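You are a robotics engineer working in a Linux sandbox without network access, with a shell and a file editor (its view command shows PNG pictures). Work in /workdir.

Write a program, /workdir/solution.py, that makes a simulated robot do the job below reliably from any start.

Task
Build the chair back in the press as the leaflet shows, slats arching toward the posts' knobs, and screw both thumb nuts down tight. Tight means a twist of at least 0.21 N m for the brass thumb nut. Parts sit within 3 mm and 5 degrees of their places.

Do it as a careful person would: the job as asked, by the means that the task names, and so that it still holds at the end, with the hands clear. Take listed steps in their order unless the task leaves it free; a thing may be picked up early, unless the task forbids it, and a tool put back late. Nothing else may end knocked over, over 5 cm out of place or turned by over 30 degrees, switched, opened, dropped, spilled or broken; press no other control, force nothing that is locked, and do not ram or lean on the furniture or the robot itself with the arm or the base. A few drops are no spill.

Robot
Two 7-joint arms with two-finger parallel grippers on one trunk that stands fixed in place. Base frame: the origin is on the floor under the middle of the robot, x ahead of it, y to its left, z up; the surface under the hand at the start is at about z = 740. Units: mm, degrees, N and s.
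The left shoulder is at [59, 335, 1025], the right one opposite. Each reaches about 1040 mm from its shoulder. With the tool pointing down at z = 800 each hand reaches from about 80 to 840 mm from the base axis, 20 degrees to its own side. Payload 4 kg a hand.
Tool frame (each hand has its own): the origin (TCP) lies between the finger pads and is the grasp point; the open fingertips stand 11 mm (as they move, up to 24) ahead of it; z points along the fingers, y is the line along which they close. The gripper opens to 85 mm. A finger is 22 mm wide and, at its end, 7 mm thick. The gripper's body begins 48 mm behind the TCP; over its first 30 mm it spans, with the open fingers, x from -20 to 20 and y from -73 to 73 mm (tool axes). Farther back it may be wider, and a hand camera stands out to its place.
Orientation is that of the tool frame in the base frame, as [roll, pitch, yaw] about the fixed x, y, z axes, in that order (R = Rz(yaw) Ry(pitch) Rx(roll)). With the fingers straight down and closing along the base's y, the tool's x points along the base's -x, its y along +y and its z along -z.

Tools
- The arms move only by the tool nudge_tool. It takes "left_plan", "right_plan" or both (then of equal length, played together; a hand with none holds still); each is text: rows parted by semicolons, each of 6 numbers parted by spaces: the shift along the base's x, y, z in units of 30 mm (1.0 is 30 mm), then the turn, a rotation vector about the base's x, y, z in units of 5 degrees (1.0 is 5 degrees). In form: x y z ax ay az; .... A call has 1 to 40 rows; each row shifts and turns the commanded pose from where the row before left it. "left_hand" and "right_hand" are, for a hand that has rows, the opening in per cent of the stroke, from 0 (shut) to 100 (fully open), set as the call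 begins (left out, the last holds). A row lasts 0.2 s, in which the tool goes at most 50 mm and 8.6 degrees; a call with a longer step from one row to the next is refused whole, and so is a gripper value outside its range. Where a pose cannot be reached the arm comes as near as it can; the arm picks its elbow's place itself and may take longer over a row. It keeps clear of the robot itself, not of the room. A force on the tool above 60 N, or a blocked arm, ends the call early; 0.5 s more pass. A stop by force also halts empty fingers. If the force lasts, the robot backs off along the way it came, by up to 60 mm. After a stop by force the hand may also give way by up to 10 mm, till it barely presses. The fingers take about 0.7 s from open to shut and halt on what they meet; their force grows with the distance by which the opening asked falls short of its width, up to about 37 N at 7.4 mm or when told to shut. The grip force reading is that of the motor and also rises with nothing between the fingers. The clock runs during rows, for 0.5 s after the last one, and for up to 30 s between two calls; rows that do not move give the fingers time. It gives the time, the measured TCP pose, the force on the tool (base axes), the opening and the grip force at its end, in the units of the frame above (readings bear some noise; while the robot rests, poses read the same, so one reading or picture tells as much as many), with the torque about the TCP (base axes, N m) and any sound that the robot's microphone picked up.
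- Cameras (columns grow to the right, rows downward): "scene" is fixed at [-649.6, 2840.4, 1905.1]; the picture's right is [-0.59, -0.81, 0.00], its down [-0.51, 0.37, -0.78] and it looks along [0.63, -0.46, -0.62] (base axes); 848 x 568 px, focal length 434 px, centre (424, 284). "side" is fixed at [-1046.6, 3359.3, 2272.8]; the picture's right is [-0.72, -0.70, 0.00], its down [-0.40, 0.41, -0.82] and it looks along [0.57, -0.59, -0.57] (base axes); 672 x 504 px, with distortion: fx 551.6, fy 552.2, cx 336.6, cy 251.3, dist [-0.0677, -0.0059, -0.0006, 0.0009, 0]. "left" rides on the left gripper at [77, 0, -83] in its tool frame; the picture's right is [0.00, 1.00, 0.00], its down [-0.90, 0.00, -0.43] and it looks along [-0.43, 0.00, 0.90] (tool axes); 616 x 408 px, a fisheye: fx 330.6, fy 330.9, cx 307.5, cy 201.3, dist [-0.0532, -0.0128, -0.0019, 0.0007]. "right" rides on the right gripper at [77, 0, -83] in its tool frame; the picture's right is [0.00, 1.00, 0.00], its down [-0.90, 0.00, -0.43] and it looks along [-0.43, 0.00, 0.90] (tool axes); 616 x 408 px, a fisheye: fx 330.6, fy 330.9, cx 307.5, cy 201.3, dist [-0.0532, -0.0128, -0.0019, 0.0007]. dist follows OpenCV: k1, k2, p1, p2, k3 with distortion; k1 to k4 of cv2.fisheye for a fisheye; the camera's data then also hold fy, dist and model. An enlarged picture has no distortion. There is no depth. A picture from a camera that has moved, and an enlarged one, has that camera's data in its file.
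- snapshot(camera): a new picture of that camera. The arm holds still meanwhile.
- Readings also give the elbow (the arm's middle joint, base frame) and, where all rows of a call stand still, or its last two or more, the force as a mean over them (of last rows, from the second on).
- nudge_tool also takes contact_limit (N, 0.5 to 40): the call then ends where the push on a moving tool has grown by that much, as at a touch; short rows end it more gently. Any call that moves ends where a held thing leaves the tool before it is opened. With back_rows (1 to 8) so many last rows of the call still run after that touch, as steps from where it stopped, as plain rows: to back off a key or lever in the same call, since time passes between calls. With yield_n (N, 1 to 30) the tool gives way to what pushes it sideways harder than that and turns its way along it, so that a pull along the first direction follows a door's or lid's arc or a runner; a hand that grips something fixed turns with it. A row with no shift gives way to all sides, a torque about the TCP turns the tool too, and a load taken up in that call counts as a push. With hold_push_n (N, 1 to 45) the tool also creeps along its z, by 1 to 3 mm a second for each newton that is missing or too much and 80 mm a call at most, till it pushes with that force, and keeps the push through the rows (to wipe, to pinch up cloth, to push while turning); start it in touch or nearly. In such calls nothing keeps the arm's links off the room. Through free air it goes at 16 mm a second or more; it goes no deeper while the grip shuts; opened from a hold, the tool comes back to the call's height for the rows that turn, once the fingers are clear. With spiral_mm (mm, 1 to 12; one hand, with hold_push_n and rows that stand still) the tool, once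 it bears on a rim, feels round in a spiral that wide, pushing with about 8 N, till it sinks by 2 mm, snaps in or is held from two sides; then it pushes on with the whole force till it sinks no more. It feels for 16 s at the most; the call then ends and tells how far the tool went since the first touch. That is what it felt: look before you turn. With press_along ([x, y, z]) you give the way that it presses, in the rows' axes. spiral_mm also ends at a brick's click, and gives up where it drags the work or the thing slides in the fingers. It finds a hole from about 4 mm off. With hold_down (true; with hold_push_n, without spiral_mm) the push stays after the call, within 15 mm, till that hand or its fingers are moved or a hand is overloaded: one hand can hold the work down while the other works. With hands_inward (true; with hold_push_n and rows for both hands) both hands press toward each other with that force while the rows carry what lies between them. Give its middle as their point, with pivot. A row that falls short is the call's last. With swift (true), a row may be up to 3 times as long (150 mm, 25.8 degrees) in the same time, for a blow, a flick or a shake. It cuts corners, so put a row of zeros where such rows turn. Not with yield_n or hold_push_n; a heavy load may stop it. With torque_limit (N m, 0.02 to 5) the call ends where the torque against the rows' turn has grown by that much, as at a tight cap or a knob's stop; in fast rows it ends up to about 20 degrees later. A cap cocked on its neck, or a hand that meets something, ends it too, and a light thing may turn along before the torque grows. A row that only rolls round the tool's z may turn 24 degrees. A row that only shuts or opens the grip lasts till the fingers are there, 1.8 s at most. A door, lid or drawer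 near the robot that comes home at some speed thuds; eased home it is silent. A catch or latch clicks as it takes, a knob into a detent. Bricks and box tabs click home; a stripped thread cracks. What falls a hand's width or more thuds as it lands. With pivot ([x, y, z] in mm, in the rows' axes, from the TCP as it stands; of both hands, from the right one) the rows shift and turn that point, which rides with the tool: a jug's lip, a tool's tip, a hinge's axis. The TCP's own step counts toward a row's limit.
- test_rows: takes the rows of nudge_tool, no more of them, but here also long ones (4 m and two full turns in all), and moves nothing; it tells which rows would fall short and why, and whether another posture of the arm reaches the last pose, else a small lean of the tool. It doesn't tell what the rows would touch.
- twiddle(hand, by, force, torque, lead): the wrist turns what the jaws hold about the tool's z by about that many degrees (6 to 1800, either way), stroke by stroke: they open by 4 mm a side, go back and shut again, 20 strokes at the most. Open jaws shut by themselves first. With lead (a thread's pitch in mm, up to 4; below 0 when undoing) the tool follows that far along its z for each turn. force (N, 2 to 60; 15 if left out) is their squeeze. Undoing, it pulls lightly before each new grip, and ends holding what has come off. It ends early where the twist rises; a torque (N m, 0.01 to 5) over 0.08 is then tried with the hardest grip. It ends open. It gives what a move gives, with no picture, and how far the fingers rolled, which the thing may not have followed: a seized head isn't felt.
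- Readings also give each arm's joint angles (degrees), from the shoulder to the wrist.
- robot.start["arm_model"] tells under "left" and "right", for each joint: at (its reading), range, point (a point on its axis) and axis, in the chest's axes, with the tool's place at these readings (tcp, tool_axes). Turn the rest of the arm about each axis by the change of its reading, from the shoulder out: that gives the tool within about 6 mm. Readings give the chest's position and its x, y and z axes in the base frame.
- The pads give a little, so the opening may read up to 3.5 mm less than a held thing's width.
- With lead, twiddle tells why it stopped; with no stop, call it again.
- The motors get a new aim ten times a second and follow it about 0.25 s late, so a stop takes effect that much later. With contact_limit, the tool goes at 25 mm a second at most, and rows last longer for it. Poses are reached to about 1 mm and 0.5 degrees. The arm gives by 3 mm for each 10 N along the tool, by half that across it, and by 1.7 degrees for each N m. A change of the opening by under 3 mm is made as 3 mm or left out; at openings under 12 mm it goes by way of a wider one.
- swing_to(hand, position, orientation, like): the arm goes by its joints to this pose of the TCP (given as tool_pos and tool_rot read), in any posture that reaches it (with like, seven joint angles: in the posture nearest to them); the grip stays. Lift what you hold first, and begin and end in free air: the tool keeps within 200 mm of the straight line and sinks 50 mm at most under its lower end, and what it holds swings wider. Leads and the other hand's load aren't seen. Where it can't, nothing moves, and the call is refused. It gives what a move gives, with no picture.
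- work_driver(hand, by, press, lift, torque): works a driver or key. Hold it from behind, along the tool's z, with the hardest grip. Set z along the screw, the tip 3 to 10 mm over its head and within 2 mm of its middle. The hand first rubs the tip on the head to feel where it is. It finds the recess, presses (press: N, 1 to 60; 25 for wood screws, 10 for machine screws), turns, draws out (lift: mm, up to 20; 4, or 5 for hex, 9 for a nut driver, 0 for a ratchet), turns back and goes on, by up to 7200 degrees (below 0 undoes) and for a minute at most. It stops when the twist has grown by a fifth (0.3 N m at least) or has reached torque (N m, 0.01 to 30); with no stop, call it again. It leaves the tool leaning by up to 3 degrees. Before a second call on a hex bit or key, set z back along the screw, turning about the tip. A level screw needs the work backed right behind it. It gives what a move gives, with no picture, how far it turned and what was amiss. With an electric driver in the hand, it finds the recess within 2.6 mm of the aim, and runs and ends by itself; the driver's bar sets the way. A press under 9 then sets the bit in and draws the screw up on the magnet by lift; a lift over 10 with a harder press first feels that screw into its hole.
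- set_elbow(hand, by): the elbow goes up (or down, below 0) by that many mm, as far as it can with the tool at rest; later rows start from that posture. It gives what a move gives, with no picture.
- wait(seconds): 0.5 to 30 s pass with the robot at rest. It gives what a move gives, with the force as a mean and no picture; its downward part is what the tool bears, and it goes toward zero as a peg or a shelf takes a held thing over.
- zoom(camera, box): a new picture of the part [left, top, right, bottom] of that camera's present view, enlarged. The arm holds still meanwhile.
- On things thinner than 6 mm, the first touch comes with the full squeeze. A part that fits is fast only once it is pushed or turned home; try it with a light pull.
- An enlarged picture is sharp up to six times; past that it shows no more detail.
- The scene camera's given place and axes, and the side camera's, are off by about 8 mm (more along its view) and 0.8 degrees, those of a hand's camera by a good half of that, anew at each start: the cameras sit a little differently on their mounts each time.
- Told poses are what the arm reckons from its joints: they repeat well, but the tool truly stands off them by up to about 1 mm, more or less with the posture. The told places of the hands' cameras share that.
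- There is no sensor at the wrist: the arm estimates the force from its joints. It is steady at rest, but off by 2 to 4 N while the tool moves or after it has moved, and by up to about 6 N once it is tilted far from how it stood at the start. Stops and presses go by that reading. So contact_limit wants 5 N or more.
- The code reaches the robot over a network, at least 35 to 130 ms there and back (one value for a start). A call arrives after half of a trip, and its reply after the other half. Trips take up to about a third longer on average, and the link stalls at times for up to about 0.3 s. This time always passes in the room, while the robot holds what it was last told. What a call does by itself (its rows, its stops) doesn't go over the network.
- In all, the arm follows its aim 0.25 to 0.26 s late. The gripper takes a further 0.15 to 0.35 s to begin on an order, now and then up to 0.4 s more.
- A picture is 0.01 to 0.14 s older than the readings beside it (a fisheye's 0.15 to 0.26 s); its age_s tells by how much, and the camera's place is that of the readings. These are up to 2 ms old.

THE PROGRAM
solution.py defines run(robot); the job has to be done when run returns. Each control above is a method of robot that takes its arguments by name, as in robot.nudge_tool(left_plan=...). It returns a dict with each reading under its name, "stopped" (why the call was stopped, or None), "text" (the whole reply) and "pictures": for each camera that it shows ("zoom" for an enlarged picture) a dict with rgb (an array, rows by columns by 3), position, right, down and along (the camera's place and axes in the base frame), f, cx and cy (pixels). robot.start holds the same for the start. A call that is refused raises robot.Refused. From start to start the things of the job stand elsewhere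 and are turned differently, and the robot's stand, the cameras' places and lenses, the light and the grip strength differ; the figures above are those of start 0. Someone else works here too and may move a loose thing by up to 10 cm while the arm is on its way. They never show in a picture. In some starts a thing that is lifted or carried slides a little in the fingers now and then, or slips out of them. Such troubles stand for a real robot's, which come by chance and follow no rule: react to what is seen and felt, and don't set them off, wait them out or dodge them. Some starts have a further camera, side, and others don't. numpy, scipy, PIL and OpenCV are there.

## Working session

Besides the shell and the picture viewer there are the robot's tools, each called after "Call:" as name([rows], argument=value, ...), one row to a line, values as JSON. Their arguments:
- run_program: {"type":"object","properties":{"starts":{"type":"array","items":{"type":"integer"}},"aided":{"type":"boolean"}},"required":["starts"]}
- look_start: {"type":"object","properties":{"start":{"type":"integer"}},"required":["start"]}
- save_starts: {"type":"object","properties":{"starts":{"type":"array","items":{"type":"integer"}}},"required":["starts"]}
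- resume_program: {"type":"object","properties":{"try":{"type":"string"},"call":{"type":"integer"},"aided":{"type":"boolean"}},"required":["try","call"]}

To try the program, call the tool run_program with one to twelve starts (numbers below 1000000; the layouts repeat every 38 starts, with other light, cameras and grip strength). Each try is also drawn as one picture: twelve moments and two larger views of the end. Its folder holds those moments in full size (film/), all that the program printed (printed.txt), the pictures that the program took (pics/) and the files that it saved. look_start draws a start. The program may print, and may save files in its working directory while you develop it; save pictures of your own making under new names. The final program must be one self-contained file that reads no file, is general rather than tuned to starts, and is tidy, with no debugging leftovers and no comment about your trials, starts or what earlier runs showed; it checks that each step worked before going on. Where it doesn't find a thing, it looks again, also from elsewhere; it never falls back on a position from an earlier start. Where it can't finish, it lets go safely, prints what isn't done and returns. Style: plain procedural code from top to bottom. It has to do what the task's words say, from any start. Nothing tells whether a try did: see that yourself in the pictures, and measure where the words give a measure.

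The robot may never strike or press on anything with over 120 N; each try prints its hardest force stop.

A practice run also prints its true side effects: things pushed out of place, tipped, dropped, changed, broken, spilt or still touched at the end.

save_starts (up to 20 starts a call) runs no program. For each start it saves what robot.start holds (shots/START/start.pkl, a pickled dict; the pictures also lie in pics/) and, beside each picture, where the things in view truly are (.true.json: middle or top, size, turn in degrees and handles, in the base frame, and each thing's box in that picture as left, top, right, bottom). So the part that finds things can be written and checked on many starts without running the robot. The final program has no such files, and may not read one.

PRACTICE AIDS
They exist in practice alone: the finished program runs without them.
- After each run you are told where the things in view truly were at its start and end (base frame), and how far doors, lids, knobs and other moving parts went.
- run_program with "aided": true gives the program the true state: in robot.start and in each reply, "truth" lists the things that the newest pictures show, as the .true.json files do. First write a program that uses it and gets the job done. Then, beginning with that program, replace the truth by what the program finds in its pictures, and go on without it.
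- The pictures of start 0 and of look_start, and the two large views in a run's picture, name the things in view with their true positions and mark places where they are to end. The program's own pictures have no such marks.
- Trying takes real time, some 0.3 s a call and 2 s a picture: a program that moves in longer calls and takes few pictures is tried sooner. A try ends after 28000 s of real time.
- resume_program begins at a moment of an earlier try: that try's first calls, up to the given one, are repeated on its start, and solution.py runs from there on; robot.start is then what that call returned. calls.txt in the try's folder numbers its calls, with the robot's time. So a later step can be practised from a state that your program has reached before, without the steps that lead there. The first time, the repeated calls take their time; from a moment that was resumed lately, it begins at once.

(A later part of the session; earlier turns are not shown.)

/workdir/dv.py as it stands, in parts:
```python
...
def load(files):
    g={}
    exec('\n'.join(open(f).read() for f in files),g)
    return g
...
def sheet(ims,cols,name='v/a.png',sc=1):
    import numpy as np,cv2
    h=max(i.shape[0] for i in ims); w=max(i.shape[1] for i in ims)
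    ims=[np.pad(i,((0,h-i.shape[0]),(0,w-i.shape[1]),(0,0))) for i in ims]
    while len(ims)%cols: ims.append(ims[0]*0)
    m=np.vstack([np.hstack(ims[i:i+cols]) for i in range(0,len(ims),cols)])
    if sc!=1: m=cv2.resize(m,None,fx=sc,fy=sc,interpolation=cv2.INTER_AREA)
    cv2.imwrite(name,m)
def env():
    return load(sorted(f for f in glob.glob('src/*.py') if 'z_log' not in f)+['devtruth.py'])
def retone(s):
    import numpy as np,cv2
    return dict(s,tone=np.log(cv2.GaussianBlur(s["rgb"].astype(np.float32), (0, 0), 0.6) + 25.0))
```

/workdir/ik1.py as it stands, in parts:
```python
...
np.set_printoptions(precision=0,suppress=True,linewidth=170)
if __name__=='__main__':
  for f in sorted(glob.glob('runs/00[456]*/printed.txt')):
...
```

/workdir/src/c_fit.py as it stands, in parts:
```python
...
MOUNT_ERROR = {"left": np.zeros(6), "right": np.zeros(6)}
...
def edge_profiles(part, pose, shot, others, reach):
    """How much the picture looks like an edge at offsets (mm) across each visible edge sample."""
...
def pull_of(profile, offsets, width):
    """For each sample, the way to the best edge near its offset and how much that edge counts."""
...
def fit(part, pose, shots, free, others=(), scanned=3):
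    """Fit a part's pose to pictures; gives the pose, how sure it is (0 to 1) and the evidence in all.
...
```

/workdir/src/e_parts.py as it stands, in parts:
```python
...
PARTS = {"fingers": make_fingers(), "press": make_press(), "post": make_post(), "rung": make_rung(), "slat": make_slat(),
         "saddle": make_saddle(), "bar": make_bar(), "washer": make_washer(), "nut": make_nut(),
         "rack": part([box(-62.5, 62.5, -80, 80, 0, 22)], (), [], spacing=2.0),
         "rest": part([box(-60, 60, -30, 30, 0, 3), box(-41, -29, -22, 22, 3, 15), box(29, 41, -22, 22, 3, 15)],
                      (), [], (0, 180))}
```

Call:
run_program(starts=[0,1,5,8], aided=true)

```text
start 0: the program ran to its end; ended at 394 s after 361 calls; force stops 0; side effects: none; picture: runs/027_start0/film.png
truly, at the start (base frame, mm): ash chair post middle [361.0, -34.0, 754.0], turned -92.0 degrees; ash chair post middle [419.0, 93.0, 754.0], turned -89.0 degrees; short oak rung middle [450.0, 454.0, 818.0], turned -90.0 degrees; short oak rung middle [505.0, 454.0, 818.0], turned -90.0 degrees; short oak rung middle [560.0, 454.0, 818.0], turned -90.0 degrees; arched cherry slat middle [451.0, 382.0, 818.0], turned -90.0 degrees; arched cherry slat middle [506.0, 382.0, 818.0], turned -90.0 degrees; arched cherry slat middle [561.0, 382.0, 818.0], turned -90.0 degrees; walnut saddle block middle [436.0, -351.0, 752.0], turned -29.0 degrees; walnut saddle block middle [341.0, -377.0, 752.0], turned -174.0 degrees; press bar middle [521.0, 27.0, 750.0], turned -88.0 degrees; steel washer middle [621.0, -319.0, 756.0], turned -107.0 degrees; steel washer middle [601.0, -386.0, 756.0], turned -107.0 degrees; brass thumb nut middle [357.0, -292.0, 747.0],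 turned -87.0 degrees; brass thumb nut middle [414.0, -417.0, 747.0], turned -67.0 degrees
truly, at the end (base frame, mm): ash chair post middle [361.0, -34.0, 754.0], turned -92.0 degrees; ash chair post middle [419.0, 93.0, 754.0], turned -89.0 degrees; short oak rung middle [450.0, 454.0, 818.0], turned -90.0 degrees; short oak rung middle [505.0, 454.0, 818.0], turned -90.0 degrees; short oak rung middle [560.0, 454.0, 818.0], turned -90.0 degrees; arched cherry slat middle [451.0, 382.0, 818.0], turned -90.0 degrees; arched cherry slat middle [506.0, 382.0, 818.0], turned -90.0 degrees; arched cherry slat middle [561.0, 382.0, 818.0], turned -90.0 degrees; walnut saddle block middle [436.0, -351.0, 752.0], turned -29.0 degrees; walnut saddle block middle [341.0, -377.0, 752.0], turned -174.0 degrees; press bar middle [521.0, 27.0, 750.0], turned -88.0 degrees; steel washer middle [621.0, -319.0, 756.0], turned -107.0 degrees; steel washer middle [601.0, -386.0, 756.0], turned -107.0 degrees; brass thumb nut middle [357.0, -292.0, 747.0], turned -87.0 degrees; brass thumb nut middle [414.0, -417.0, 747.0], turned -67.0 degrees; walnut hand knob middle [358.0, 580.0, 748.0], turned -90.0 degrees
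Not done: the lower post, and what comes after that (the post is not where it was).

start 1: the program ran to its end; ended at 137 s after 153 calls; force stops 0; side effects: none; picture: runs/027_start1/film.png
truly, at the start (base frame, mm): ash chair post middle [561.0, -47.0, 754.0], turned -90.0 degrees; ash chair post middle [624.0, -101.0, 754.0], turned -91.0 degrees; short oak rung middle [617.0, 385.0, 818.0], turned -105.0 degrees; short oak rung middle [670.0, 371.0, 818.0], turned -105.0 degrees; short oak rung middle [723.0, 356.0, 818.0], turned -105.0 degrees; arched cherry slat middle [598.0, 316.0, 818.0], turned -105.0 degrees; arched cherry slat middle [651.0, 301.0, 818.0], turned -105.0 degrees; arched cherry slat middle [705.0, 287.0, 818.0], turned -105.0 degrees; walnut saddle block middle [542.0, -288.0, 752.0], turned -94.0 degrees; walnut saddle block middle [527.0, -366.0, 752.0], turned -126.0 degrees; press bar middle [691.0, -89.0, 750.0], turned -91.0 degrees; steel washer middle [785.0, -344.0, 756.0], turned -103.0 degrees; steel washer middle [769.0, -412.0, 756.0], turned -103.0 degrees; brass thumb nut middle [633.0, -411.0, 747.0], turned -8.0 degrees; brass thumb nut middle [503.0, -145.0, 747.0], turned -143.0 degrees
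truly, at the end (base frame, mm): ash chair post middle [561.0, -47.0, 754.0], turned -90.0 degrees; ash chair post middle [624.0, -101.0, 754.0], turned -91.0 degrees; short oak rung middle [617.0, 385.0, 818.0], turned -105.0 degrees; short oak rung middle [670.0, 371.0, 818.0], turned -105.0 degrees; short oak rung middle [723.0, 356.0, 818.0], turned -105.0 degrees; arched cherry slat middle [598.0, 316.0, 818.0], turned -105.0 degrees; arched cherry slat middle [651.0, 301.0, 818.0], turned -105.0 degrees; arched cherry slat middle [705.0, 287.0, 818.0], turned -105.0 degrees; walnut saddle block middle [542.0, -288.0, 752.0], turned -94.0 degrees; walnut saddle block middle [527.0, -366.0, 752.0], turned -126.0 degrees; press bar middle [691.0, -89.0, 750.0], turned -91.0 degrees; steel washer middle [785.0, -344.0, 756.0], turned -103.0 degrees; steel washer middle [769.0, -412.0, 756.0], turned -103.0 degrees; brass thumb nut middle [633.0, -411.0, 747.0], turned -8.0 degrees; brass thumb nut middle [503.0, -145.0, 747.0], turned -143.0 degrees; parts block middle [662.0, 339.0, 751.0], turned -105.0 degrees
Not done: the search for the parts, and what comes after that (did not find: rack, rest, rung, rung, rung, slat, slat, slat, washer, washer).

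start 5: the program ran to its end; ended at 101 s after 105 calls; force stops 0; side effects: none; picture: runs/027_start5/film.png
truly, at the start (base frame, mm): ash chair post middle [468.0, -48.0, 754.0], turned -91.0 degrees; ash chair post middle [528.0, -47.0, 754.0], turned -90.0 degrees; short oak rung middle [628.0, 336.0, 818.0], turned -88.0 degrees; short oak rung middle [683.0, 338.0, 818.0], turned -88.0 degrees; short oak rung middle [738.0, 339.0, 818.0], turned -88.0 degrees; arched cherry slat middle [630.0, 264.0, 818.0], turned -88.0 degrees; arched cherry slat middle [685.0, 266.0, 818.0], turned -88.0 degrees; arched cherry slat middle [740.0, 267.0, 818.0], turned -88.0 degrees; walnut saddle block middle [542.0, -360.0, 752.0], turned 77.0 degrees; walnut saddle block middle [466.0, -348.0, 752.0], turned 120.0 degrees; press bar middle [573.0, -42.0, 750.0], turned -90.0 degrees; steel washer middle [665.0, -384.0, 756.0], turned -73.0 degrees; steel washer middle [685.0, -451.0, 756.0], turned -73.0 degrees; brass thumb nut middle [640.0, -6.0, 747.0], turned -25.0 degrees; brass thumb nut middle [777.0, -457.0, 747.0], turned -102.0 degrees; walnut hand knob middle [458.0, 530.0, 748.0], turned -90.0 degrees
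truly, at the end (base frame, mm): ash chair post middle [703.0, -47.0, 782.0], turned -90.0 degrees; ash chair post middle [528.0, -47.0, 754.0], turned -90.0 degrees; short oak rung middle [628.0, 336.0, 818.0], turned -88.0 degrees; short oak rung middle [683.0, 338.0, 818.0], turned -88.0 degrees; short oak rung middle [738.0, 339.0, 818.0], turned -88.0 degrees; arched cherry slat middle [630.0, 264.0, 818.0], turned -88.0 degrees; arched cherry slat middle [685.0, 266.0, 818.0], turned -88.0 degrees; arched cherry slat middle [740.0, 267.0, 818.0], turned -88.0 degrees; walnut saddle block middle [542.0, -360.0, 752.0], turned 77.0 degrees; walnut saddle block middle [466.0, -348.0, 752.0], turned 120.0 degrees; press bar middle [573.0, -42.0, 750.0], turned -90.0 degrees; steel washer middle [665.0, -384.0, 756.0], turned -73.0 degrees; steel washer middle [685.0, -451.0, 756.0], turned -73.0 degrees; brass thumb nut middle [640.0, -6.0, 747.0], turned -25.0 degrees; brass thumb nut middle [777.0, -457.0, 747.0], turned -102.0 degrees; leaflet middle [940.0, -154.0, 873.0], turned -84.0 degrees
ion.py", line 1423, in install
    search(near)
    ~~~~~~^^^^^^
  File "solution.py", line 1631, in wrap
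    try: r=fn(*a,**k)
           ~~^^^^^^^^
  File "solution.py", line 1197, in search
    for score, place in spot(kind, shots, low, high, things_but(), len(wanted) + 1):
                        ~~~~^^^^^^^^^^^^^^^^^^^^^^^^^^^^^^^^^^^^^^^^^^^^^^^^^^^^^^^
  File "solution.py", line 1631, in wrap
    try: r=fn(*a,**k)
           ~~^^^^^^^^
  File "solution.py", line 881, in spot
    half_x, half_y, _, _, step = OUTLINES[kind]
                                 ~~~~~~~~^^^^^^
KeyError: 'rung'

start 8: the program ran to its end; ended at 172 s after 169 calls; force stops 0; side effects: none; picture: runs/027_start8/film.png
truly, at the start (base frame, mm): ash chair post middle [370.0, -21.0, 754.0], turned -88.0 degrees; ash chair post middle [440.0, -75.0, 754.0], turned -89.0 degrees; short oak rung middle [453.0, 297.0, 818.0], turned -60.0 degrees; short oak rung middle [501.0, 325.0, 818.0], turned -60.0 degrees; short oak rung middle [548.0, 352.0, 818.0], turned -60.0 degrees; arched cherry slat middle [489.0, 235.0, 818.0], turned -60.0 degrees; arched cherry slat middle [536.0, 262.0, 818.0], turned -60.0 degrees; arched cherry slat middle [584.0, 289.0, 818.0], turned -60.0 degrees; walnut saddle block middle [411.0, -406.0, 752.0], turned 55.0 degrees; walnut saddle block middle [757.0, -498.0, 752.0], turned -99.0 degrees; press bar middle [509.0, -116.0, 750.0], turned -86.0 degrees; steel washer middle [545.0, -419.0, 756.0], turned -88.0 degrees; steel washer middle [547.0, -489.0, 756.0], turned -88.0 degrees; brass thumb nut middle [337.0, -326.0, 747.0], turned -27.0 degrees; brass thumb nut middle [382.0, -484.0, 747.0], turned -21.0 degrees; parts block middle [517.0, 296.0, 751.0], turned -60.0 degrees
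truly, at the end (base frame, mm): ash chair post middle [603.0, -97.0, 782.0], turned -90.0 degrees; ash chair post middle [440.0, -75.0, 754.0], turned -89.0 degrees; short oak rung middle [453.0, 297.0, 818.0], turned -60.0 degrees; short oak rung middle [501.0, 325.0, 818.0], turned -60.0 degrees; short oak rung middle [548.0, 352.0, 818.0], turned -60.0 degrees; arched cherry slat middle [489.0, 235.0, 818.0], turned -60.0 degrees; arched cherry slat middle [536.0, 262.0, 818.0], turned -60.0 degrees; arched cherry slat middle [584.0, 289.0, 818.0], turned -60.0 degrees; walnut saddle block middle [411.0, -406.0, 752.0], turned 55.0 degrees; walnut saddle block middle [757.0, -498.0, 752.0], turned -99.0 degrees; press bar middle [509.0, -116.0, 750.0], turned -86.0 degrees; steel washer middle [545.0, -419.0, 756.0], turned -88.0 degrees; steel washer middle [547.0, -489.0, 756.0], turned -88.0 degrees; brass thumb nut middle [337.0, -326.0, 747.0], turned -27.0 degrees; brass thumb nut middle [382.0, -484.0, 747.0], turned -21.0 degrees; leaflet middle [822.0, -216.0, 873.0], turned -86.0 degrees
ion.py", line 1423, in install
    search(near)
    ~~~~~~^^^^^^
  File "solution.py", line 1631, in wrap
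    try: r=fn(*a,**k)
           ~~^^^^^^^^
  File "solution.py", line 1197, in search
    for score, place in spot(kind, shots, low, high, things_but(), len(wanted) + 1):
                        ~~~~^^^^^^^^^^^^^^^^^^^^^^^^^^^^^^^^^^^^^^^^^^^^^^^^^^^^^^^
  File "solution.py", line 1631, in wrap
    try: r=fn(*a,**k)
           ~~^^^^^^^^
  File "solution.py", line 881, in spot
    half_x, half_y, _, _, step = OUTLINES[kind]
                                 ~~~~~~~~^^^^^^
KeyError: 'rung'
```

```bash
cd /workdir && grep -v '^   #' runs/027_start5/log.txt | cut -c1-230
```

```text
  fit1 centre_camera  r sure 0.51 ev 88 moved [-3.7  2.  -2.1  0.   0.   0. ] -> (345.1 -138.5 1192.0 y-179.9 t179.9)  [0.1s]
  fit2 centre_camera  rr sure 0.59 ev 104 moved [0.2 0.3 0.2 0.  0.  0. ] -> (349.0 -140.2 1194.3 y-179.9 t179.9)  [0.0s]
  fit3 centre_camera  l sure 0.62 ev 112 moved [-2.1 -0.1 -4.7  0.   0.   0. ] -> (325.8 551.5 1097.5 y-180.0 t179.9)  [0.0s]
  fit4 centre_camera  ll sure 0.72 ev 138 moved [0.1 0.2 0.1 0.  0.  0. ] -> (328.0 551.8 1102.3 y-180.0 t179.9)  [0.0s]
 spot press 0.51(710 -40 0) [0.5s]
 route right 1 [0.0s]
 look_at right True cost 0.2 [2.0s]
 route right 1 [0.0s]
 look_at right True cost 0.1 [1.4s]
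 route left 2 [0.1s]
 look_at left True cost 0.1 [2.7s]
 route left 1 [0.0s]
 look_at left True cost 0.1 [3.2s]
 spot press 0.83(705 -37 0) [0.8s]
  fit5 calibrate  r sure 0.38 ev 29 moved [ 2.5 -1.3 -0.   0.   0.   0. ] -> (707.5 -38.8 740.0 y0.0 t0.0)  [0.0s]
  fit6 calibrate  r sure 0.38 ev 18 moved [1.7 0.9 0.7 0.  0.  0. ] -> (706.7 -36.6 740.7 y0.0 t0.0)  [0.0s]
  fit7 calibrate  r sure 0.34 ev 8 moved [0.4 0.2 0.2 0.  0.  0. ] -> (705.4 -37.3 740.2 y0.0 t0.0)  [0.0s]
  fit8 calibrate  l sure 0.37 ev 99 moved [-2.1 -0.8 -0.4  0.   0.   0. ] -> (702.9 -38.3 739.6 y0.0 t0.0)  [0.0s]
  fit9 calibrate  l sure 0.48 ev 124 moved [-3.3 -4.4 -0.3  0.   0.   0. ] -> (701.7 -41.9 739.7 y0.0 t0.0)  [0.0s]
 calibrate (702.0 -39.7 740.0 y0.1 t0.0) [-1.55  5.23 -0.56  0.75 -0.54 -0.39] [ 0.29  3.46 -3.3  -0.08 -0.27 -0.31] [0.4s]
 route left 1 [0.0s]
 look_at left True cost 0.0 [1.7s]
 spot rack 0.63(681 307 -86) 0.45(309 177 -89) [0.1s]
  fit10 recognise rack l sure 0.38 ev 266 moved [ 0.3 -2.8  0.   0.   0.  -2.1] -> (681.8 304.7 740.0 y-88.1 t0.0)  [0.2s]
  fit11 recognise rack l sure 0.14 ev -301 moved [ 1.2  4.3  0.   0.   0.  -2.1] -> (682.7 311.8 740.0 y91.9 t0.0)  [0.3s]
 spot bar 0.47(576 232 88) 0.45(574 -37 -89) [0.3s]
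  fit12 recognise bar l sure 0.13 ev -50 moved [-4.1 -1.6  0.   0.   0.   1.5] -> (572.4 230.9 750.0 y89.5 t0.0)  [0.0s]
 spot post 0.53(571 30 -89) 0.48(469 -27 -89) 0.48(569 165 -89) [0.2s]
  fit13 recognise post 0 l sure 0.06 ev -150 moved [ 4.1 -3.5  0.   0.   0.   0.2] -> (573.1 144.5 754.0 y-89.8 t0.0)  [0.1s]
  fit14 recognise post 0 l sure 0.10 ev -36 moved [ 4.1 -1.3  0.   0.  -0.   0.2] -> (573.1 146.8 754.0 y-89.8 t180.0)  [0.0s]
  fit15 recognise post 0 l sure 0.03 ev -170 moved [ 4.  -2.5  0.   0.   0.   0.2] -> (573.0 179.5 754.0 y90.2 t0.0)  [0.0s]
  fit16 recognise post 0 l sure 0.06 ev -52 moved [ 4.  -2.1  0.  -0.   0.   0.2] -> (573.0 179.9 754.0 y90.2 t180.0)  [0.0s]
 spot rest 0.54(689 172 -89) 0.52(724 172 -89) [0.1s]
 spot saddle 0.68(471 135 0) 0.52(716 220 -89) 0.52(526 137 0) [0.1s]
  fit17 recognise saddle 0 l sure 0.41 ev 29 moved [-1.2 -0.2  0.   0.   0.  -1.1] -> (470.3 134.8 752.0 y-1.1 t0.0)  [0.0s]
  fit18 recognise saddle 0 l sure 0.32 ev 15 moved [-0.2 -1.3  0.   0.   0.   0. ] -> (526.3 136.2 752.0 y0.0 t0.0)  [0.0s]
 spot nut 0.76(639 -7 -89) 0.56(471 140 -89) 0.51(574 205 -89) [0.0s]
  fit19 recognise nut 0 l sure 0.41 ev 40 moved [-0.4  1.8  0.   0.   0.   3.1] -> (638.6 -5.7 747.5 y-86.9 t0.0) true nut d[-1.4  0.3  0.5] y-25.0 t0 [0.0s]
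  fit20 recognise nut 0 l sure 0.17 ev -29 moved [ 0.6  2.2  0.   0.   0.  12.1] -> (472.1 142.2 747.5 y-77.9 t0.0)  [0.0s]
  fit21 recognise nut 0 l sure 0.16 ev -38 moved [ -2.7  -2.7   0.    0.    0.  -10. ] -> (571.3 202.3 747.5 y-100.0 t0.0)  [0.0s]
 route right 1 [0.0s]
 look_at right True cost 0.1 [1.4s]
 spot rack 0.62(681 307 -86) 0.49(329 -400 2) [0.2s]
  fit22 recognise rack r sure 0.35 ev 403 moved [ 1.2 -2.   0.   0.   0.  -2.1] -> (682.9 305.5 740.0 y-88.1 t0.0) true rack d[ -1.1   0.5 -11. ] y-88.0 t0 [0.1s]
  fit23 recognise rack r sure 0.16 ev -319 moved [-0.7 -0.2  0.   0.   0.  -1.8] -> (681.0 307.3 740.0 y92.2 t0.0) true rack d[ -3.    2.3 -11. ] y-88.0 t0 [0.1s]
 spot bar 0.86(571 -42 -89) 0.65(466 -100 89) [0.4s]
  fit24 recognise bar rr sure 0.43 ev 99 moved [-0.2  0.9  0.   0.   0.   0.2] -> (571.6 -41.6 750.0 y-89.8 t0.0) true bar d[-1.4  0.4  0. ] y-90.0 t0 [0.0s]
 spot post 0.76(526 -30 -89) 0.74(466 -32 88) 0.54(674 -120 -89) [0.3s]
  fit25 recognise post 0 r sure 0.23 ev -9 moved [ 0.7 -0.6  0.   0.   0.   0.1] -> (527.4 -47.6 754.0 y-89.9 t0.0) true post d[-0.6 -0.6  0. ] y-90.0 t180 [0.1s]
  fit26 recognise post 0 r sure 0.53 ev 115 moved [ 0.7 -0.6  0.   0.   0.   0.1] -> (527.5 -47.6 754.0 y-89.9 t180.0) true post d[-0.5 -0.6  0. ] y-90.0 t180 [0.0s]
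  fit27 recognise post 0 r sure 0.11 ev -54 moved [ 0.7 -0.5  0.   0.   0.   0.1] -> (527.4 -13.5 754.0 y90.1 t0.0) true post d[-0.6 33.5  0. ] y-90.0 t180 [0.1s]
  fit28 recognise post 0 r sure 0.31 ev 69 moved [ 0.7 -0.5  0.  -0.   0.   0.1] -> (527.4 -13.5 754.0 y90.1 t180.0) true post d[-0.6 33.5  0. ] y-90.0 t180 [0.0s]
  fit29 recognise post 1 r sure 0.15 ev -14 moved [1.2 0.  0.  0.  0.  0.3] -> (468.3 -15.5 754.0 y89.0 t0.0) true post d[ 0.3 32.5  0. ] y-91.0 t0 [0.1s]
  fit30 recognise post 1 r sure 0.27 ev 66 moved [1.2 0.1 0.  0.  0.  0.3] -> (468.3 -15.4 754.0 y89.0 t180.0) true post d[ 0.3 32.6  0. ] y-91.0 t0 [0.0s]
  fit31 recognise post 1 r sure 0.41 ev 111 moved [1.3 0.5 0.  0.  0.  0.3] -> (467.7 -49.0 754.0 y-91.0 t0.0) true post d[-0.3 -1.   0. ] y-91.0 t0 [0.1s]
  fit32 recognise post 1 r sure 0.51 ev 110 moved [ 1.3  0.3  0.  -0.  -0.   0.3] -> (467.7 -49.2 754.0 y-91.0 t180.0) true post d[-0.3 -1.2  0. ] y-91.0 t0 [0.0s]
 spot rest 0.78(674 -420 -75) 0.55(689 172 -89) [0.2s]
  fit33 recognise rest r sure 0.39 ev 48 moved [0.7 3.1 0.  0.  0.  2. ] -> (674.9 -416.9 740.0 y-73.0 t0.0)  [0.1s]
 spot saddle 0.76(464 -350 -59) 0.74(541 -362 80) 0.61(471 134 0) [0.1s]
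  fit34 recognise saddle 0 r sure 0.55 ev 53 moved [1.6 1.6 0.  0.  0.  0.2] -> (465.9 -348.4 752.0 y-59.8 t0.0) true saddle d[-0.1 -0.4  0. ] y120.0 t0 [0.0s]
  fit35 recognise saddle 1 r sure 0.62 ev 76 moved [ 0.2  2.6  0.   0.   0.  -2.7] -> (541.9 -359.9 752.0 y77.3 t0.0) true saddle d[-0.1  0.1  0. ] y77.0 t0 [0.0s]
 spot nut 0.81(639 -5 -89) 0.71(779 -460 -89) 0.55(464 -245 -89) [0.1s]
  fit36 recognise nut 0 r sure 0.48 ev 47 moved [ 0.1 -0.2  0.   0.   0.   4.4] -> (639.3 -5.3 747.5 y-85.6 t0.0) true nut d[-0.7  0.7  0.5] y-25.0 t0 [0.0s]
  fit37 recognise nut 1 r sure 0.35 ev 23 moved [-2.   3.3  0.   0.   0.  -4.8] -> (777.2 -456.7 747.5 y-94.8 t0.0) true nut d[0.2 0.3 0.5] y-102.0 t0 [0.0s]
  fit38 recognise nut 1 r sure 0.11 ev -49 moved [-5.9  2.9  0.   0.   0.   3.4] -> (458.3 -242.2 747.5 y-86.6 t0.0)  [0.0s]
 route right 1 [0.0s]
 look_at right True cost 0.1 [1.7s]
 spot rack 0.48(307 -322 -89) 0.43(329 -305 -2) [0.2s]
 spot post 0.48(464 -67 -89) 0.47(464 -160 88) [0.5s]
 spot rest 0.85(674 -420 -75) 0.55(689 -252 -89) [0.3s]
  fit39 recognise rest r sure 0.39 ev 51 moved [-0.1  3.5  0.   0.   0.   2.1] -> (674.5 -416.5 740.0 y-72.9 t0.0)  [0.1s]
 spot nut 0.80(777 -457 -89) 0.56(527 -240 -89) [0.1s]
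  fit40 recognise nut 1 r sure 0.42 ev 36 moved [-0.3  1.3  0.   0.   0.  -9.5] -> (776.8 -456.3 747.5 y-99.5 t0.0) true nut d[-0.2  0.7  0.5] y-102.0 t0 [0.0s]
 route right 1 [0.0s]
 look_at right True cost 0.2 [1.6s]
 spot rack 0.41(664 -249 -89) 0.40(634 -244 86) [0.2s]
  fit41 recognise rack r sure 0.05 ev -346 moved [3.7 5.3 0.  0.  0.  2.2] -> (638.2 -239.5 740.0 y88.2 t0.0)  [0.1s]
  fit42 recognise rack r sure 0.05 ev -323 moved [ 3.1 -7.3  0.   0.   0.   4.3] -> (637.5 -252.1 740.0 y-89.7 t0.0)  [0.1s]
 spot post 0.57(674 -122 -89) 0.56(569 -114 -89) [0.3s]
 spot rest 0.90(674 -417 -75) 0.56(689 -252 -89) [0.2s]
  fit43 recognise rest r sure 0.45 ev 56 moved [-0.1  0.4  0.   0.   0.   2. ] -> (674.4 -416.8 740.0 y-73.0 t0.0)  [0.1s]
 route left 1 [0.0s]
 look_at left True cost 0.3 [1.0s]
 spot rack 0.57(681 307 -86) 0.48(309 -35 -86) [0.2s]
 spot post 0.73(466 -30 88) 0.59(571 -112 -89) [0.4s]
  fit44 recognise post 1 l sure 0.19 ev 18 moved [0.9 2.  0.  0.  0.  0.2] -> (467.9 -11.0 754.0 y89.0 t0.0) true post d[-0.1 37.   0. ] y-91.0 t0 [0.1s]
  fit45 recognise post 1 l sure 0.38 ev 106 moved [ 0.9 -1.1  0.   0.   0.   0.2] -> (467.8 -14.1 754.0 y89.0 t180.0) true post d[-0.2 33.9  0. ] y-91.0 t0 [0.1s]
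  fit46 recognise post 1 l sure 0.52 ev 148 moved [ 1.  -1.5  0.   0.   0.   0.2] -> (467.2 -48.5 754.0 y-91.0 t0.0) true post d[-0.8 -0.5  0. ] y-91.0 t0 [0.2s]
  fit47 recognise post 1 l sure 0.48 ev 132 moved [ 1.  -1.5  0.   0.  -0.   0.2] -> (467.2 -48.6 754.0 y-91.0 t180.0) true post d[-0.8 -0.6  0. ] y-91.0 t0 [0.1s]
 route left 1 [0.0s]
 look_at left True cost 0.1 [1.5s]
 spot rack 0.66(681 307 -89) 0.48(711 307 -89) [0.6s]
  fit48 recognise rack l sure 0.47 ev 343 moved [ 0.7 -3.2  0.   0.   0.   1.9] -> (682.2 304.5 740.0 y-88.1 t0.0) true rack d[ -1.8  -0.5 -11. ] y-88.0 t0 [0.4s]
  fit49 recognise rack l sure 0.11 ev -340 moved [2.2 5.1 0.  0.  0.  1.8] -> (683.6 312.8 740.0 y91.8 t0.0) true rack d[ -0.4   7.8 -11. ] y-88.0 t0 [0.3s]
 search  [49.4s]
=== post at call 65 clock 48 real 74 goal (702.0 -46.7 782.0 y-89.9 t0.0)
 search  [0.0s]
 choose_grasp post 0 none [1.8s]
 choose_grasp post 1 right cost 2.5 w28/44/44 pick (467.3 -42.8 769.9 y89.0 t30.0) place (702.0 -41.0 797.9 y90.1 t30.0) [2.5s]
 route right 1 [0.0s]
 go right [2.8s]
 route left 1 [0.0s]
 look_at left True cost 0.0 [1.7s]
  fit50 still_there post 1 rrl sure 0.48 ev 180 moved [0.5 0.2 0.  0.  0.  0. ] -> (467.7 -48.3 754.0 y-91.0 t0.0) true post d[-0.3 -0.3  0. ] y-91.0 t0 [0.2s]
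 take  [16.5s]
 route right 2 [0.3s]
 go right [4.9s]
 route left 1 [0.0s]
 look_at left True cost 0.0 [2.1s]
  fit51 bearings post 1 rr sure 0.55 ev 36 moved [ 0.5  0.4  0.5  0.   0.  -0. ] -> (702.5 -46.4 768.5 y-0.0 t0.0)  [0.1s]
  fit52 bearings post 1 l sure 0.54 ev 149 moved [ 1.  -1.3 -1.   0.   0.  -0.1] -> (710.8 155.5 767.0 y-0.1 t0.0)  [0.1s]
  fit53 measure_hold post 1 rrl sure 0.54 ev 208 moved [-0.3  0.5  0.4 -0.1  0.1 -0. ] -> (701.7 -46.2 840.1 y-90.1 t0.1) true post d[-0.3  0.8  1.1] y-90.0 t0 [0.2s]
  fit54 measure_hold post 1 rrl sure 0.55 ev 234 moved [ 0.1 -0.2 -0.3 -0.1 -0.   0. ] -> (702.8 -47.2 782.6 y-90.0 t0.2) true post d[-0.2 -0.2  0.6] y-90.0 t0 [0.2s]
 sits post 1 True [ 0.3 -0.8  0.1 -0.  -0.2  0. ] [0.0s]
  fit55 put post 1 rrl sure 0.42 ev 248 moved [-0.1 -1.2  0.5 -0.   0.1  0. ] -> (702.4 -47.6 783.1 y-89.9 t0.1) true post d[-0.6 -0.6  1.1] y-90.0 t0 [0.1s]
 sits post 1 True [-0.1 -1.2  0.5 -0.   0.1  0. ] [0.0s]
 put  [22.2s]
=== rung at call 97 clock 88 real 112 goal (701.8 120.3 851.0 y-89.9 t0.0)
 search  [0.0s]
 choose_grasp rung 0 left cost 1.0 w10.5/26.5/26.5 pick (624.5 334.4 885.4 y31.9 t15.0) place (699.8 120.3 918.4 y0.1 t15.0) [1.2s]
 choose_grasp rung 1 left cost 1.0 w10.5/26.5/26.5 pick (679.4 336.2 885.4 y31.9 t15.0) place (699.8 120.3 918.4 y0.1 t15.0) [1.1s]
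 choose_grasp rung 2 left cost 1.0 w10.5/26.5/26.5 pick (734.4 338.0 885.4 y31.9 t15.0) place (699.8 120.3 918.4 y0.1 t15.0) [0.8s]
 route left 1 [0.0s]
 go left [2.4s]
  fit56 still_there rack l sure 0.51 ev 277 moved [0.4 0.7 0.  0.  0.  0. ] -> (682.5 305.2 740.0 y-88.1 t0.0) true rack d[ -1.5   0.2 -11. ] y-88.0 t0 [0.4s]
  fit57 still_there rung 0 l sure 0.35 ev 28 moved [ 0.2  0.1  0.   0.   0.  -0. ] -> (626.7 336.3 818.0 y-88.1 t0.0) true rung d[-1.3  0.3  0. ] y-88.0 t0 [0.0s]
  !! take raised Lost(array([626.14, 335.48, 818.  ]), 'the rung is not where it was')
 route left 1 [0.0s]
 look_at left True cost 0.0 [2.1s]
Traceback (most recent call last):
  File "solution.py", line 1654, in run
    try: _run(robot)
         ~~~~^^^^^^^
  File "solution.py", line 1566, in run
    install(kind, goal)
    ~~~~~~~^^^^^^^^^^^^
  File "solution.py", line 1650, in install
    return _install(kind,goal)
  File "solution.py", line 1423, in install
    search(near)
    ~~~~~~^^^^^^
  File "solution.py", line 1631, in wrap
    try: r=fn(*a,**k)
           ~~^^^^^^^^
  File "solution.py", line 1197, in search
    for score, place in spot(kind, shots, low, high, things_but(), len(wanted) + 1):
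                        ~~~~^^^^^^^^^^^^^^^^^^^^^^^^^^^^^^^^^^^^^^^^^^^^^^^^^^^^^^^
  File "solution.py", line 1631, in wrap
    try: r=fn(*a,**k)
           ~~^^^^^^^^
  File "solution.py", line 881, in spot
    half_x, half_y, _, _, step = OUTLINES[kind]
                                 ~~~~~~~~^^^^^^
KeyError: 'rung'

=== end clock 101 real 123
```

```bash
cd /workdir && grep -v '^   #' runs/027_start0/log.txt | grep -A3 -B3 still_there | cut -c1-200 | head -30;  grep -E 'recognise (rack|rest)|spot (rack|rest)' runs/027_start1/log.txt | cut -c1-200 | head -30
```

```text
 go left [3.1s]
 route right 1 [0.0s]
 look_at right True cost 0.4 [1.7s]
  fit88 still_there post 1 llr sure 0.38 ev 207 moved [1.1 1.8 0.  0.  0.  0.1] -> (361.0 -34.2 754.0 y-91.7 t0.0) true post d[-0.  -0.2  0. ] y-92.0 t0 [0.3s]
  !! take raised Lost(array([359.9 , -36.04, 754.  ]), 'the post is not where it was')
 route right 1 [0.0s]
 look_at right True cost 0.9 [1.9s]
--
 go right [3.9s]
 route left 1 [0.0s]
 look_at left True cost 0.1 [1.4s]
  fit117 still_there post 1 rrl sure 0.33 ev -17 moved [ 1.   1.4  0.   0.   0.  -0.2] -> (361.0 -35.9 754.0 y-92.0 t0.0) true post d[ 0.  -1.9  0. ] y-92.0 t0 [0.2s]
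  !! take raised Lost(array([360.02, -37.28, 754.  ]), 'the post is not where it was')
 route right 1 [0.0s]
 look_at right True cost 0.1 [2.2s]
--
 go left [3.1s]
 route right 1 [0.0s]
 look_at right True cost 0.0 [1.5s]
  fit170 still_there post 1 llr sure 0.32 ev -20 moved [0.1 3.  0.  0.  0.  0. ] -> (360.3 -34.2 754.0 y-91.8 t0.0) true post d[-0.7 -0.2  0. ] y-92.0 t0 [0.2s]
  !! take raised Lost(array([360.23, -37.18, 754.  ]), 'the post is not where it was')
 route right 2 [0.1s]
 look_at right True cost 1.0 [2.2s]
--
 go left [2.4s]
 route right 1 [0.0s]
 look_at right True cost 0.0 [1.1s]
  fit199 still_there post 1 llr sure 0.36 ev 268 moved [0.4 1.8 0.  0.  0.  0. ] -> (360.6 -34.6 754.0 y-91.8 t0.0) true post d[-0.4 -0.6  0. ] y-92.0 t0 [0.1s]
  !! take raised Lost(array([360.19, -36.36, 754.  ]), 'the post is not where it was')
 route right 1 [0.0s]
 spot rack 0.67(662 337 74) 0.51(649 359 -18) [0.2s]
  fit9 recognise rack l sure 0.06 ev -405 moved [-0.6  2.8  0.   0.   0.  -0. ] -> (661.9 339.8 740.0 y74.0 t0.0)  [0.1s]
  fit10 recognise rack l sure 0.27 ev 74 moved [-0.6  1.1  0.   0.   0.   0.7] -> (661.8 338.1 740.0 y-105.3 t0.0)  [0.1s]
  fit11 recognise rack l sure 0.07 ev -476 moved [-5.6  1.3  0.   0.   0.  -0.4] -> (644.4 360.9 740.0 y-18.4 t0.0)  [0.1s]
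  fit12 recognise rack l sure 0.05 ev -465 moved [-2.2 -3.9  0.   0.   0.  -4.5] -> (647.7 355.7 740.0 y157.5 t0.0)  [0.1s]
 spot rest 0.51(789 172 -89) 0.50(824 172 -89) [0.1s]
 spot rack 0.74(662 337 74) 0.45(427 -310 2) [0.2s]
  fit24 recognise rack r sure 0.13 ev -269 moved [ 2.5 -0.3  0.   0.   0.  -6. ] -> (664.9 336.7 740.0 y68.0 t0.0) true rack d[  2.9  -2.3 -11. ] y-105.0 t0 [0.1s]
  fit25 recognise rack r sure 0.23 ev 218 moved [-1.   0.2  0.   0.   0.   0.8] -> (661.3 337.2 740.0 y-105.2 t0.0) true rack d[ -0.7  -1.8 -11. ] y-105.0 t0 [0.1s]
 spot rest 0.62(777 -382 75) 0.52(789 -337 75) [0.1s]
  fit39 recognise rest r sure 0.35 ev 25 moved [-0.1  4.8  0.   0.   0.   1.5] -> (777.2 -378.2 740.0 y76.5 t0.0)  [0.1s]
  fit40 recognise rest r sure 0.08 ev -101 moved [-0.2  4.8  0.   0.   0.   1.5] -> (789.6 -333.1 740.0 y76.5 t0.0)  [0.0s]
 spot rack 0.41(409 -77 -89) 0.41(627 -175 -89) [0.2s]
 spot rest 0.72(777 -382 75) 0.54(787 -340 75) [0.2s]
  fit46 recognise rest r sure 0.40 ev 68 moved [0.6 4.  0.  0.  0.  1.6] -> (777.9 -379.0 740.0 y76.6 t0.0)  [0.1s]
  fit47 recognise rest r sure 0.07 ev -94 moved [ 0.6 -1.8  0.   0.   0.   1.7] -> (787.9 -342.3 740.0 y76.7 t0.0)  [0.0s]
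 spot rack 0.40(764 -250 -89) 0.37(732 -250 -2) [0.4s]
 spot rest 0.77(777 -382 75) 0.56(787 -337 75) [0.2s]
  fit50 recognise rest r sure 0.40 ev 41 moved [-1.5  2.9  0.   0.   0.   1.5] -> (775.7 -380.0 740.0 y76.5 t0.0)  [0.1s]
  fit51 recognise rest r sure 0.05 ev -83 moved [-0.5  2.7  0.   0.   0.   1.4] -> (786.8 -335.3 740.0 y76.4 t0.0)  [0.2s]
 spot rack 0.68(659 337 74) 0.48(649 364 -13) [0.4s]
  fit52 recognise rack l sure 0.07 ev -441 moved [ 1.1  4.5  0.   0.   0.  -0.4] -> (661.0 341.6 740.0 y73.6 t0.0) true rack d[ -1.    2.6 -11. ] y-105.0 t0 [0.3s]
  fit53 recognise rack l sure 0.25 ev 38 moved [1.3 1.9 0.  0.  0.  0.8] -> (661.2 339.0 740.0 y-105.2 t0.0) true rack d[ -0.8  -0.  -11. ] y-105.0 t0 [0.2s]
  fit54 recognise rack l sure 0.08 ev -358 moved [-0.  -1.8  0.   0.   0.  -1.3] -> (649.8 362.8 740.0 y-15.3 t0.0) true rack d[-12.2  23.8 -11. ] y-105.0 t0 [0.2s]
  fit55 recognise rack l sure 0.06 ev -419 moved [ 3.1 -2.7  0.   0.   0.  -0.5] -> (652.9 361.9 740.0 y165.5 t0.0) true rack d[ -9.1  22.9 -11. ] y-105.0 t0 [0.2s]
 spot rest 0.55(817 -255 -89) 0.54(789 172 -89) [0.2s]
 spot rack 0.73(659 337 74) 0.41(684 334 74) [0.3s]
  fit66 recognise rack l sure 0.12 ev -335 moved [0.8 1.1 0.  0.  0.  0.8] -> (660.7 338.1 740.0 y74.8 t0.0) true rack d[ -1.3  -0.9 -11. ] y-105.0 t0 [0.2s]
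  fit67 recognise rack l sure 0.34 ev 88 moved [0.8 1.9 0.  0.  0.  0.7] -> (660.7 338.9 740.0 y-105.3 t0.0) true rack d[ -1.3  -0.1 -11. ] y-105.0 t0 [0.1s]
  fit68 recognise rack l sure 0.05 ev -475 moved [3.3 3.6 0.  0.  0.  1.4] -> (688.2 338.2 740.0 y75.4 t0.0) true rack d[ 26.2  -0.8 -11. ] y-105.0 t0 [0.2s]
```

```bash
cd /workdir && cat > fv.py <<'EOF'
from dv import *
import numpy as np, cv2
g=env(); globals().update(g)
np.set_printoptions(precision=2,suppress=True,linewidth=170)
def rundir(r):
    return r if '/' in r else glob.glob('runs/%s_start%s'%(r.split(':')[0].zfill(3),r.split(':')[1]))[0]
_cache={}
def getfit(r,n):
    d=rundir(r); F=pickle.load(open(f'{d}/fit{n}.pkl','rb'))
    un=lambda p: PARTS[p] if isinstance(p,str) else p
    F['kind']=F['part'] if isinstance(F['part'],str) else None
    F['part']=un(F['part']); F['others']=[(un(p),q) for p,q in F['others']]
    sh=[]
    for c,told,arms in F['shots']:
        k=f'{d}/shot{c}.pkl'
        if k not in _cache:
            if len(_cache)>40: _cache.clear()
            _cache[k]=retone(pickle.load(open(k,'rb')))
        sh.append(dict(_cache[k],told=told,arms=arms))
    F['shots']=sh; MOUNT_ERROR.update(F['mount']); return F
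def refit(F): return fit(F['part'],F['pose'],F['shots'],F['free'],F['others'],F['scanned'])
def overlay(F,pose=None,width=0.35,gam=1.0):
    pose=F['result'][0] if pose is None else pose; ims=[]
    for s in F['shots']:
        im=(255*(s['rgb'][...,::-1]/255.)**gam).astype(np.uint8).copy()
        p=edge_profiles(F['part'],pose,s,F['others'],2.5)
        if p:
            way,w=pull_of(p,np.zeros(len(p['local'])),width)
            for u,k in zip(p['pixels'],w): cv2.circle(im,(int(u[0]*16),int(u[1]*16)),20,(255,0,0) if k>.6 else (0,200,0) if k>.3 else (0,0,255),-1,cv2.LINE_AA,4)
        ims.append(im)
    return ims
if __name__=='__main__':
    ims=[]
    for a in sys.argv[1:]:
        r,n=a.rsplit(':',1); raw=n.endswith('r'); F=getfit(r,n.rstrip('r')); ims+=[s['rgb'][...,::-1] for s in F['shots']] if raw else overlay(F)
    sheet(ims,min(3,len(ims)),sc=1 if len(ims)<7 else .8)
EOF
python3 fv.py 27:0:88 27:5:56 27:5:57 27:1:10
```

```text
(no output)
```

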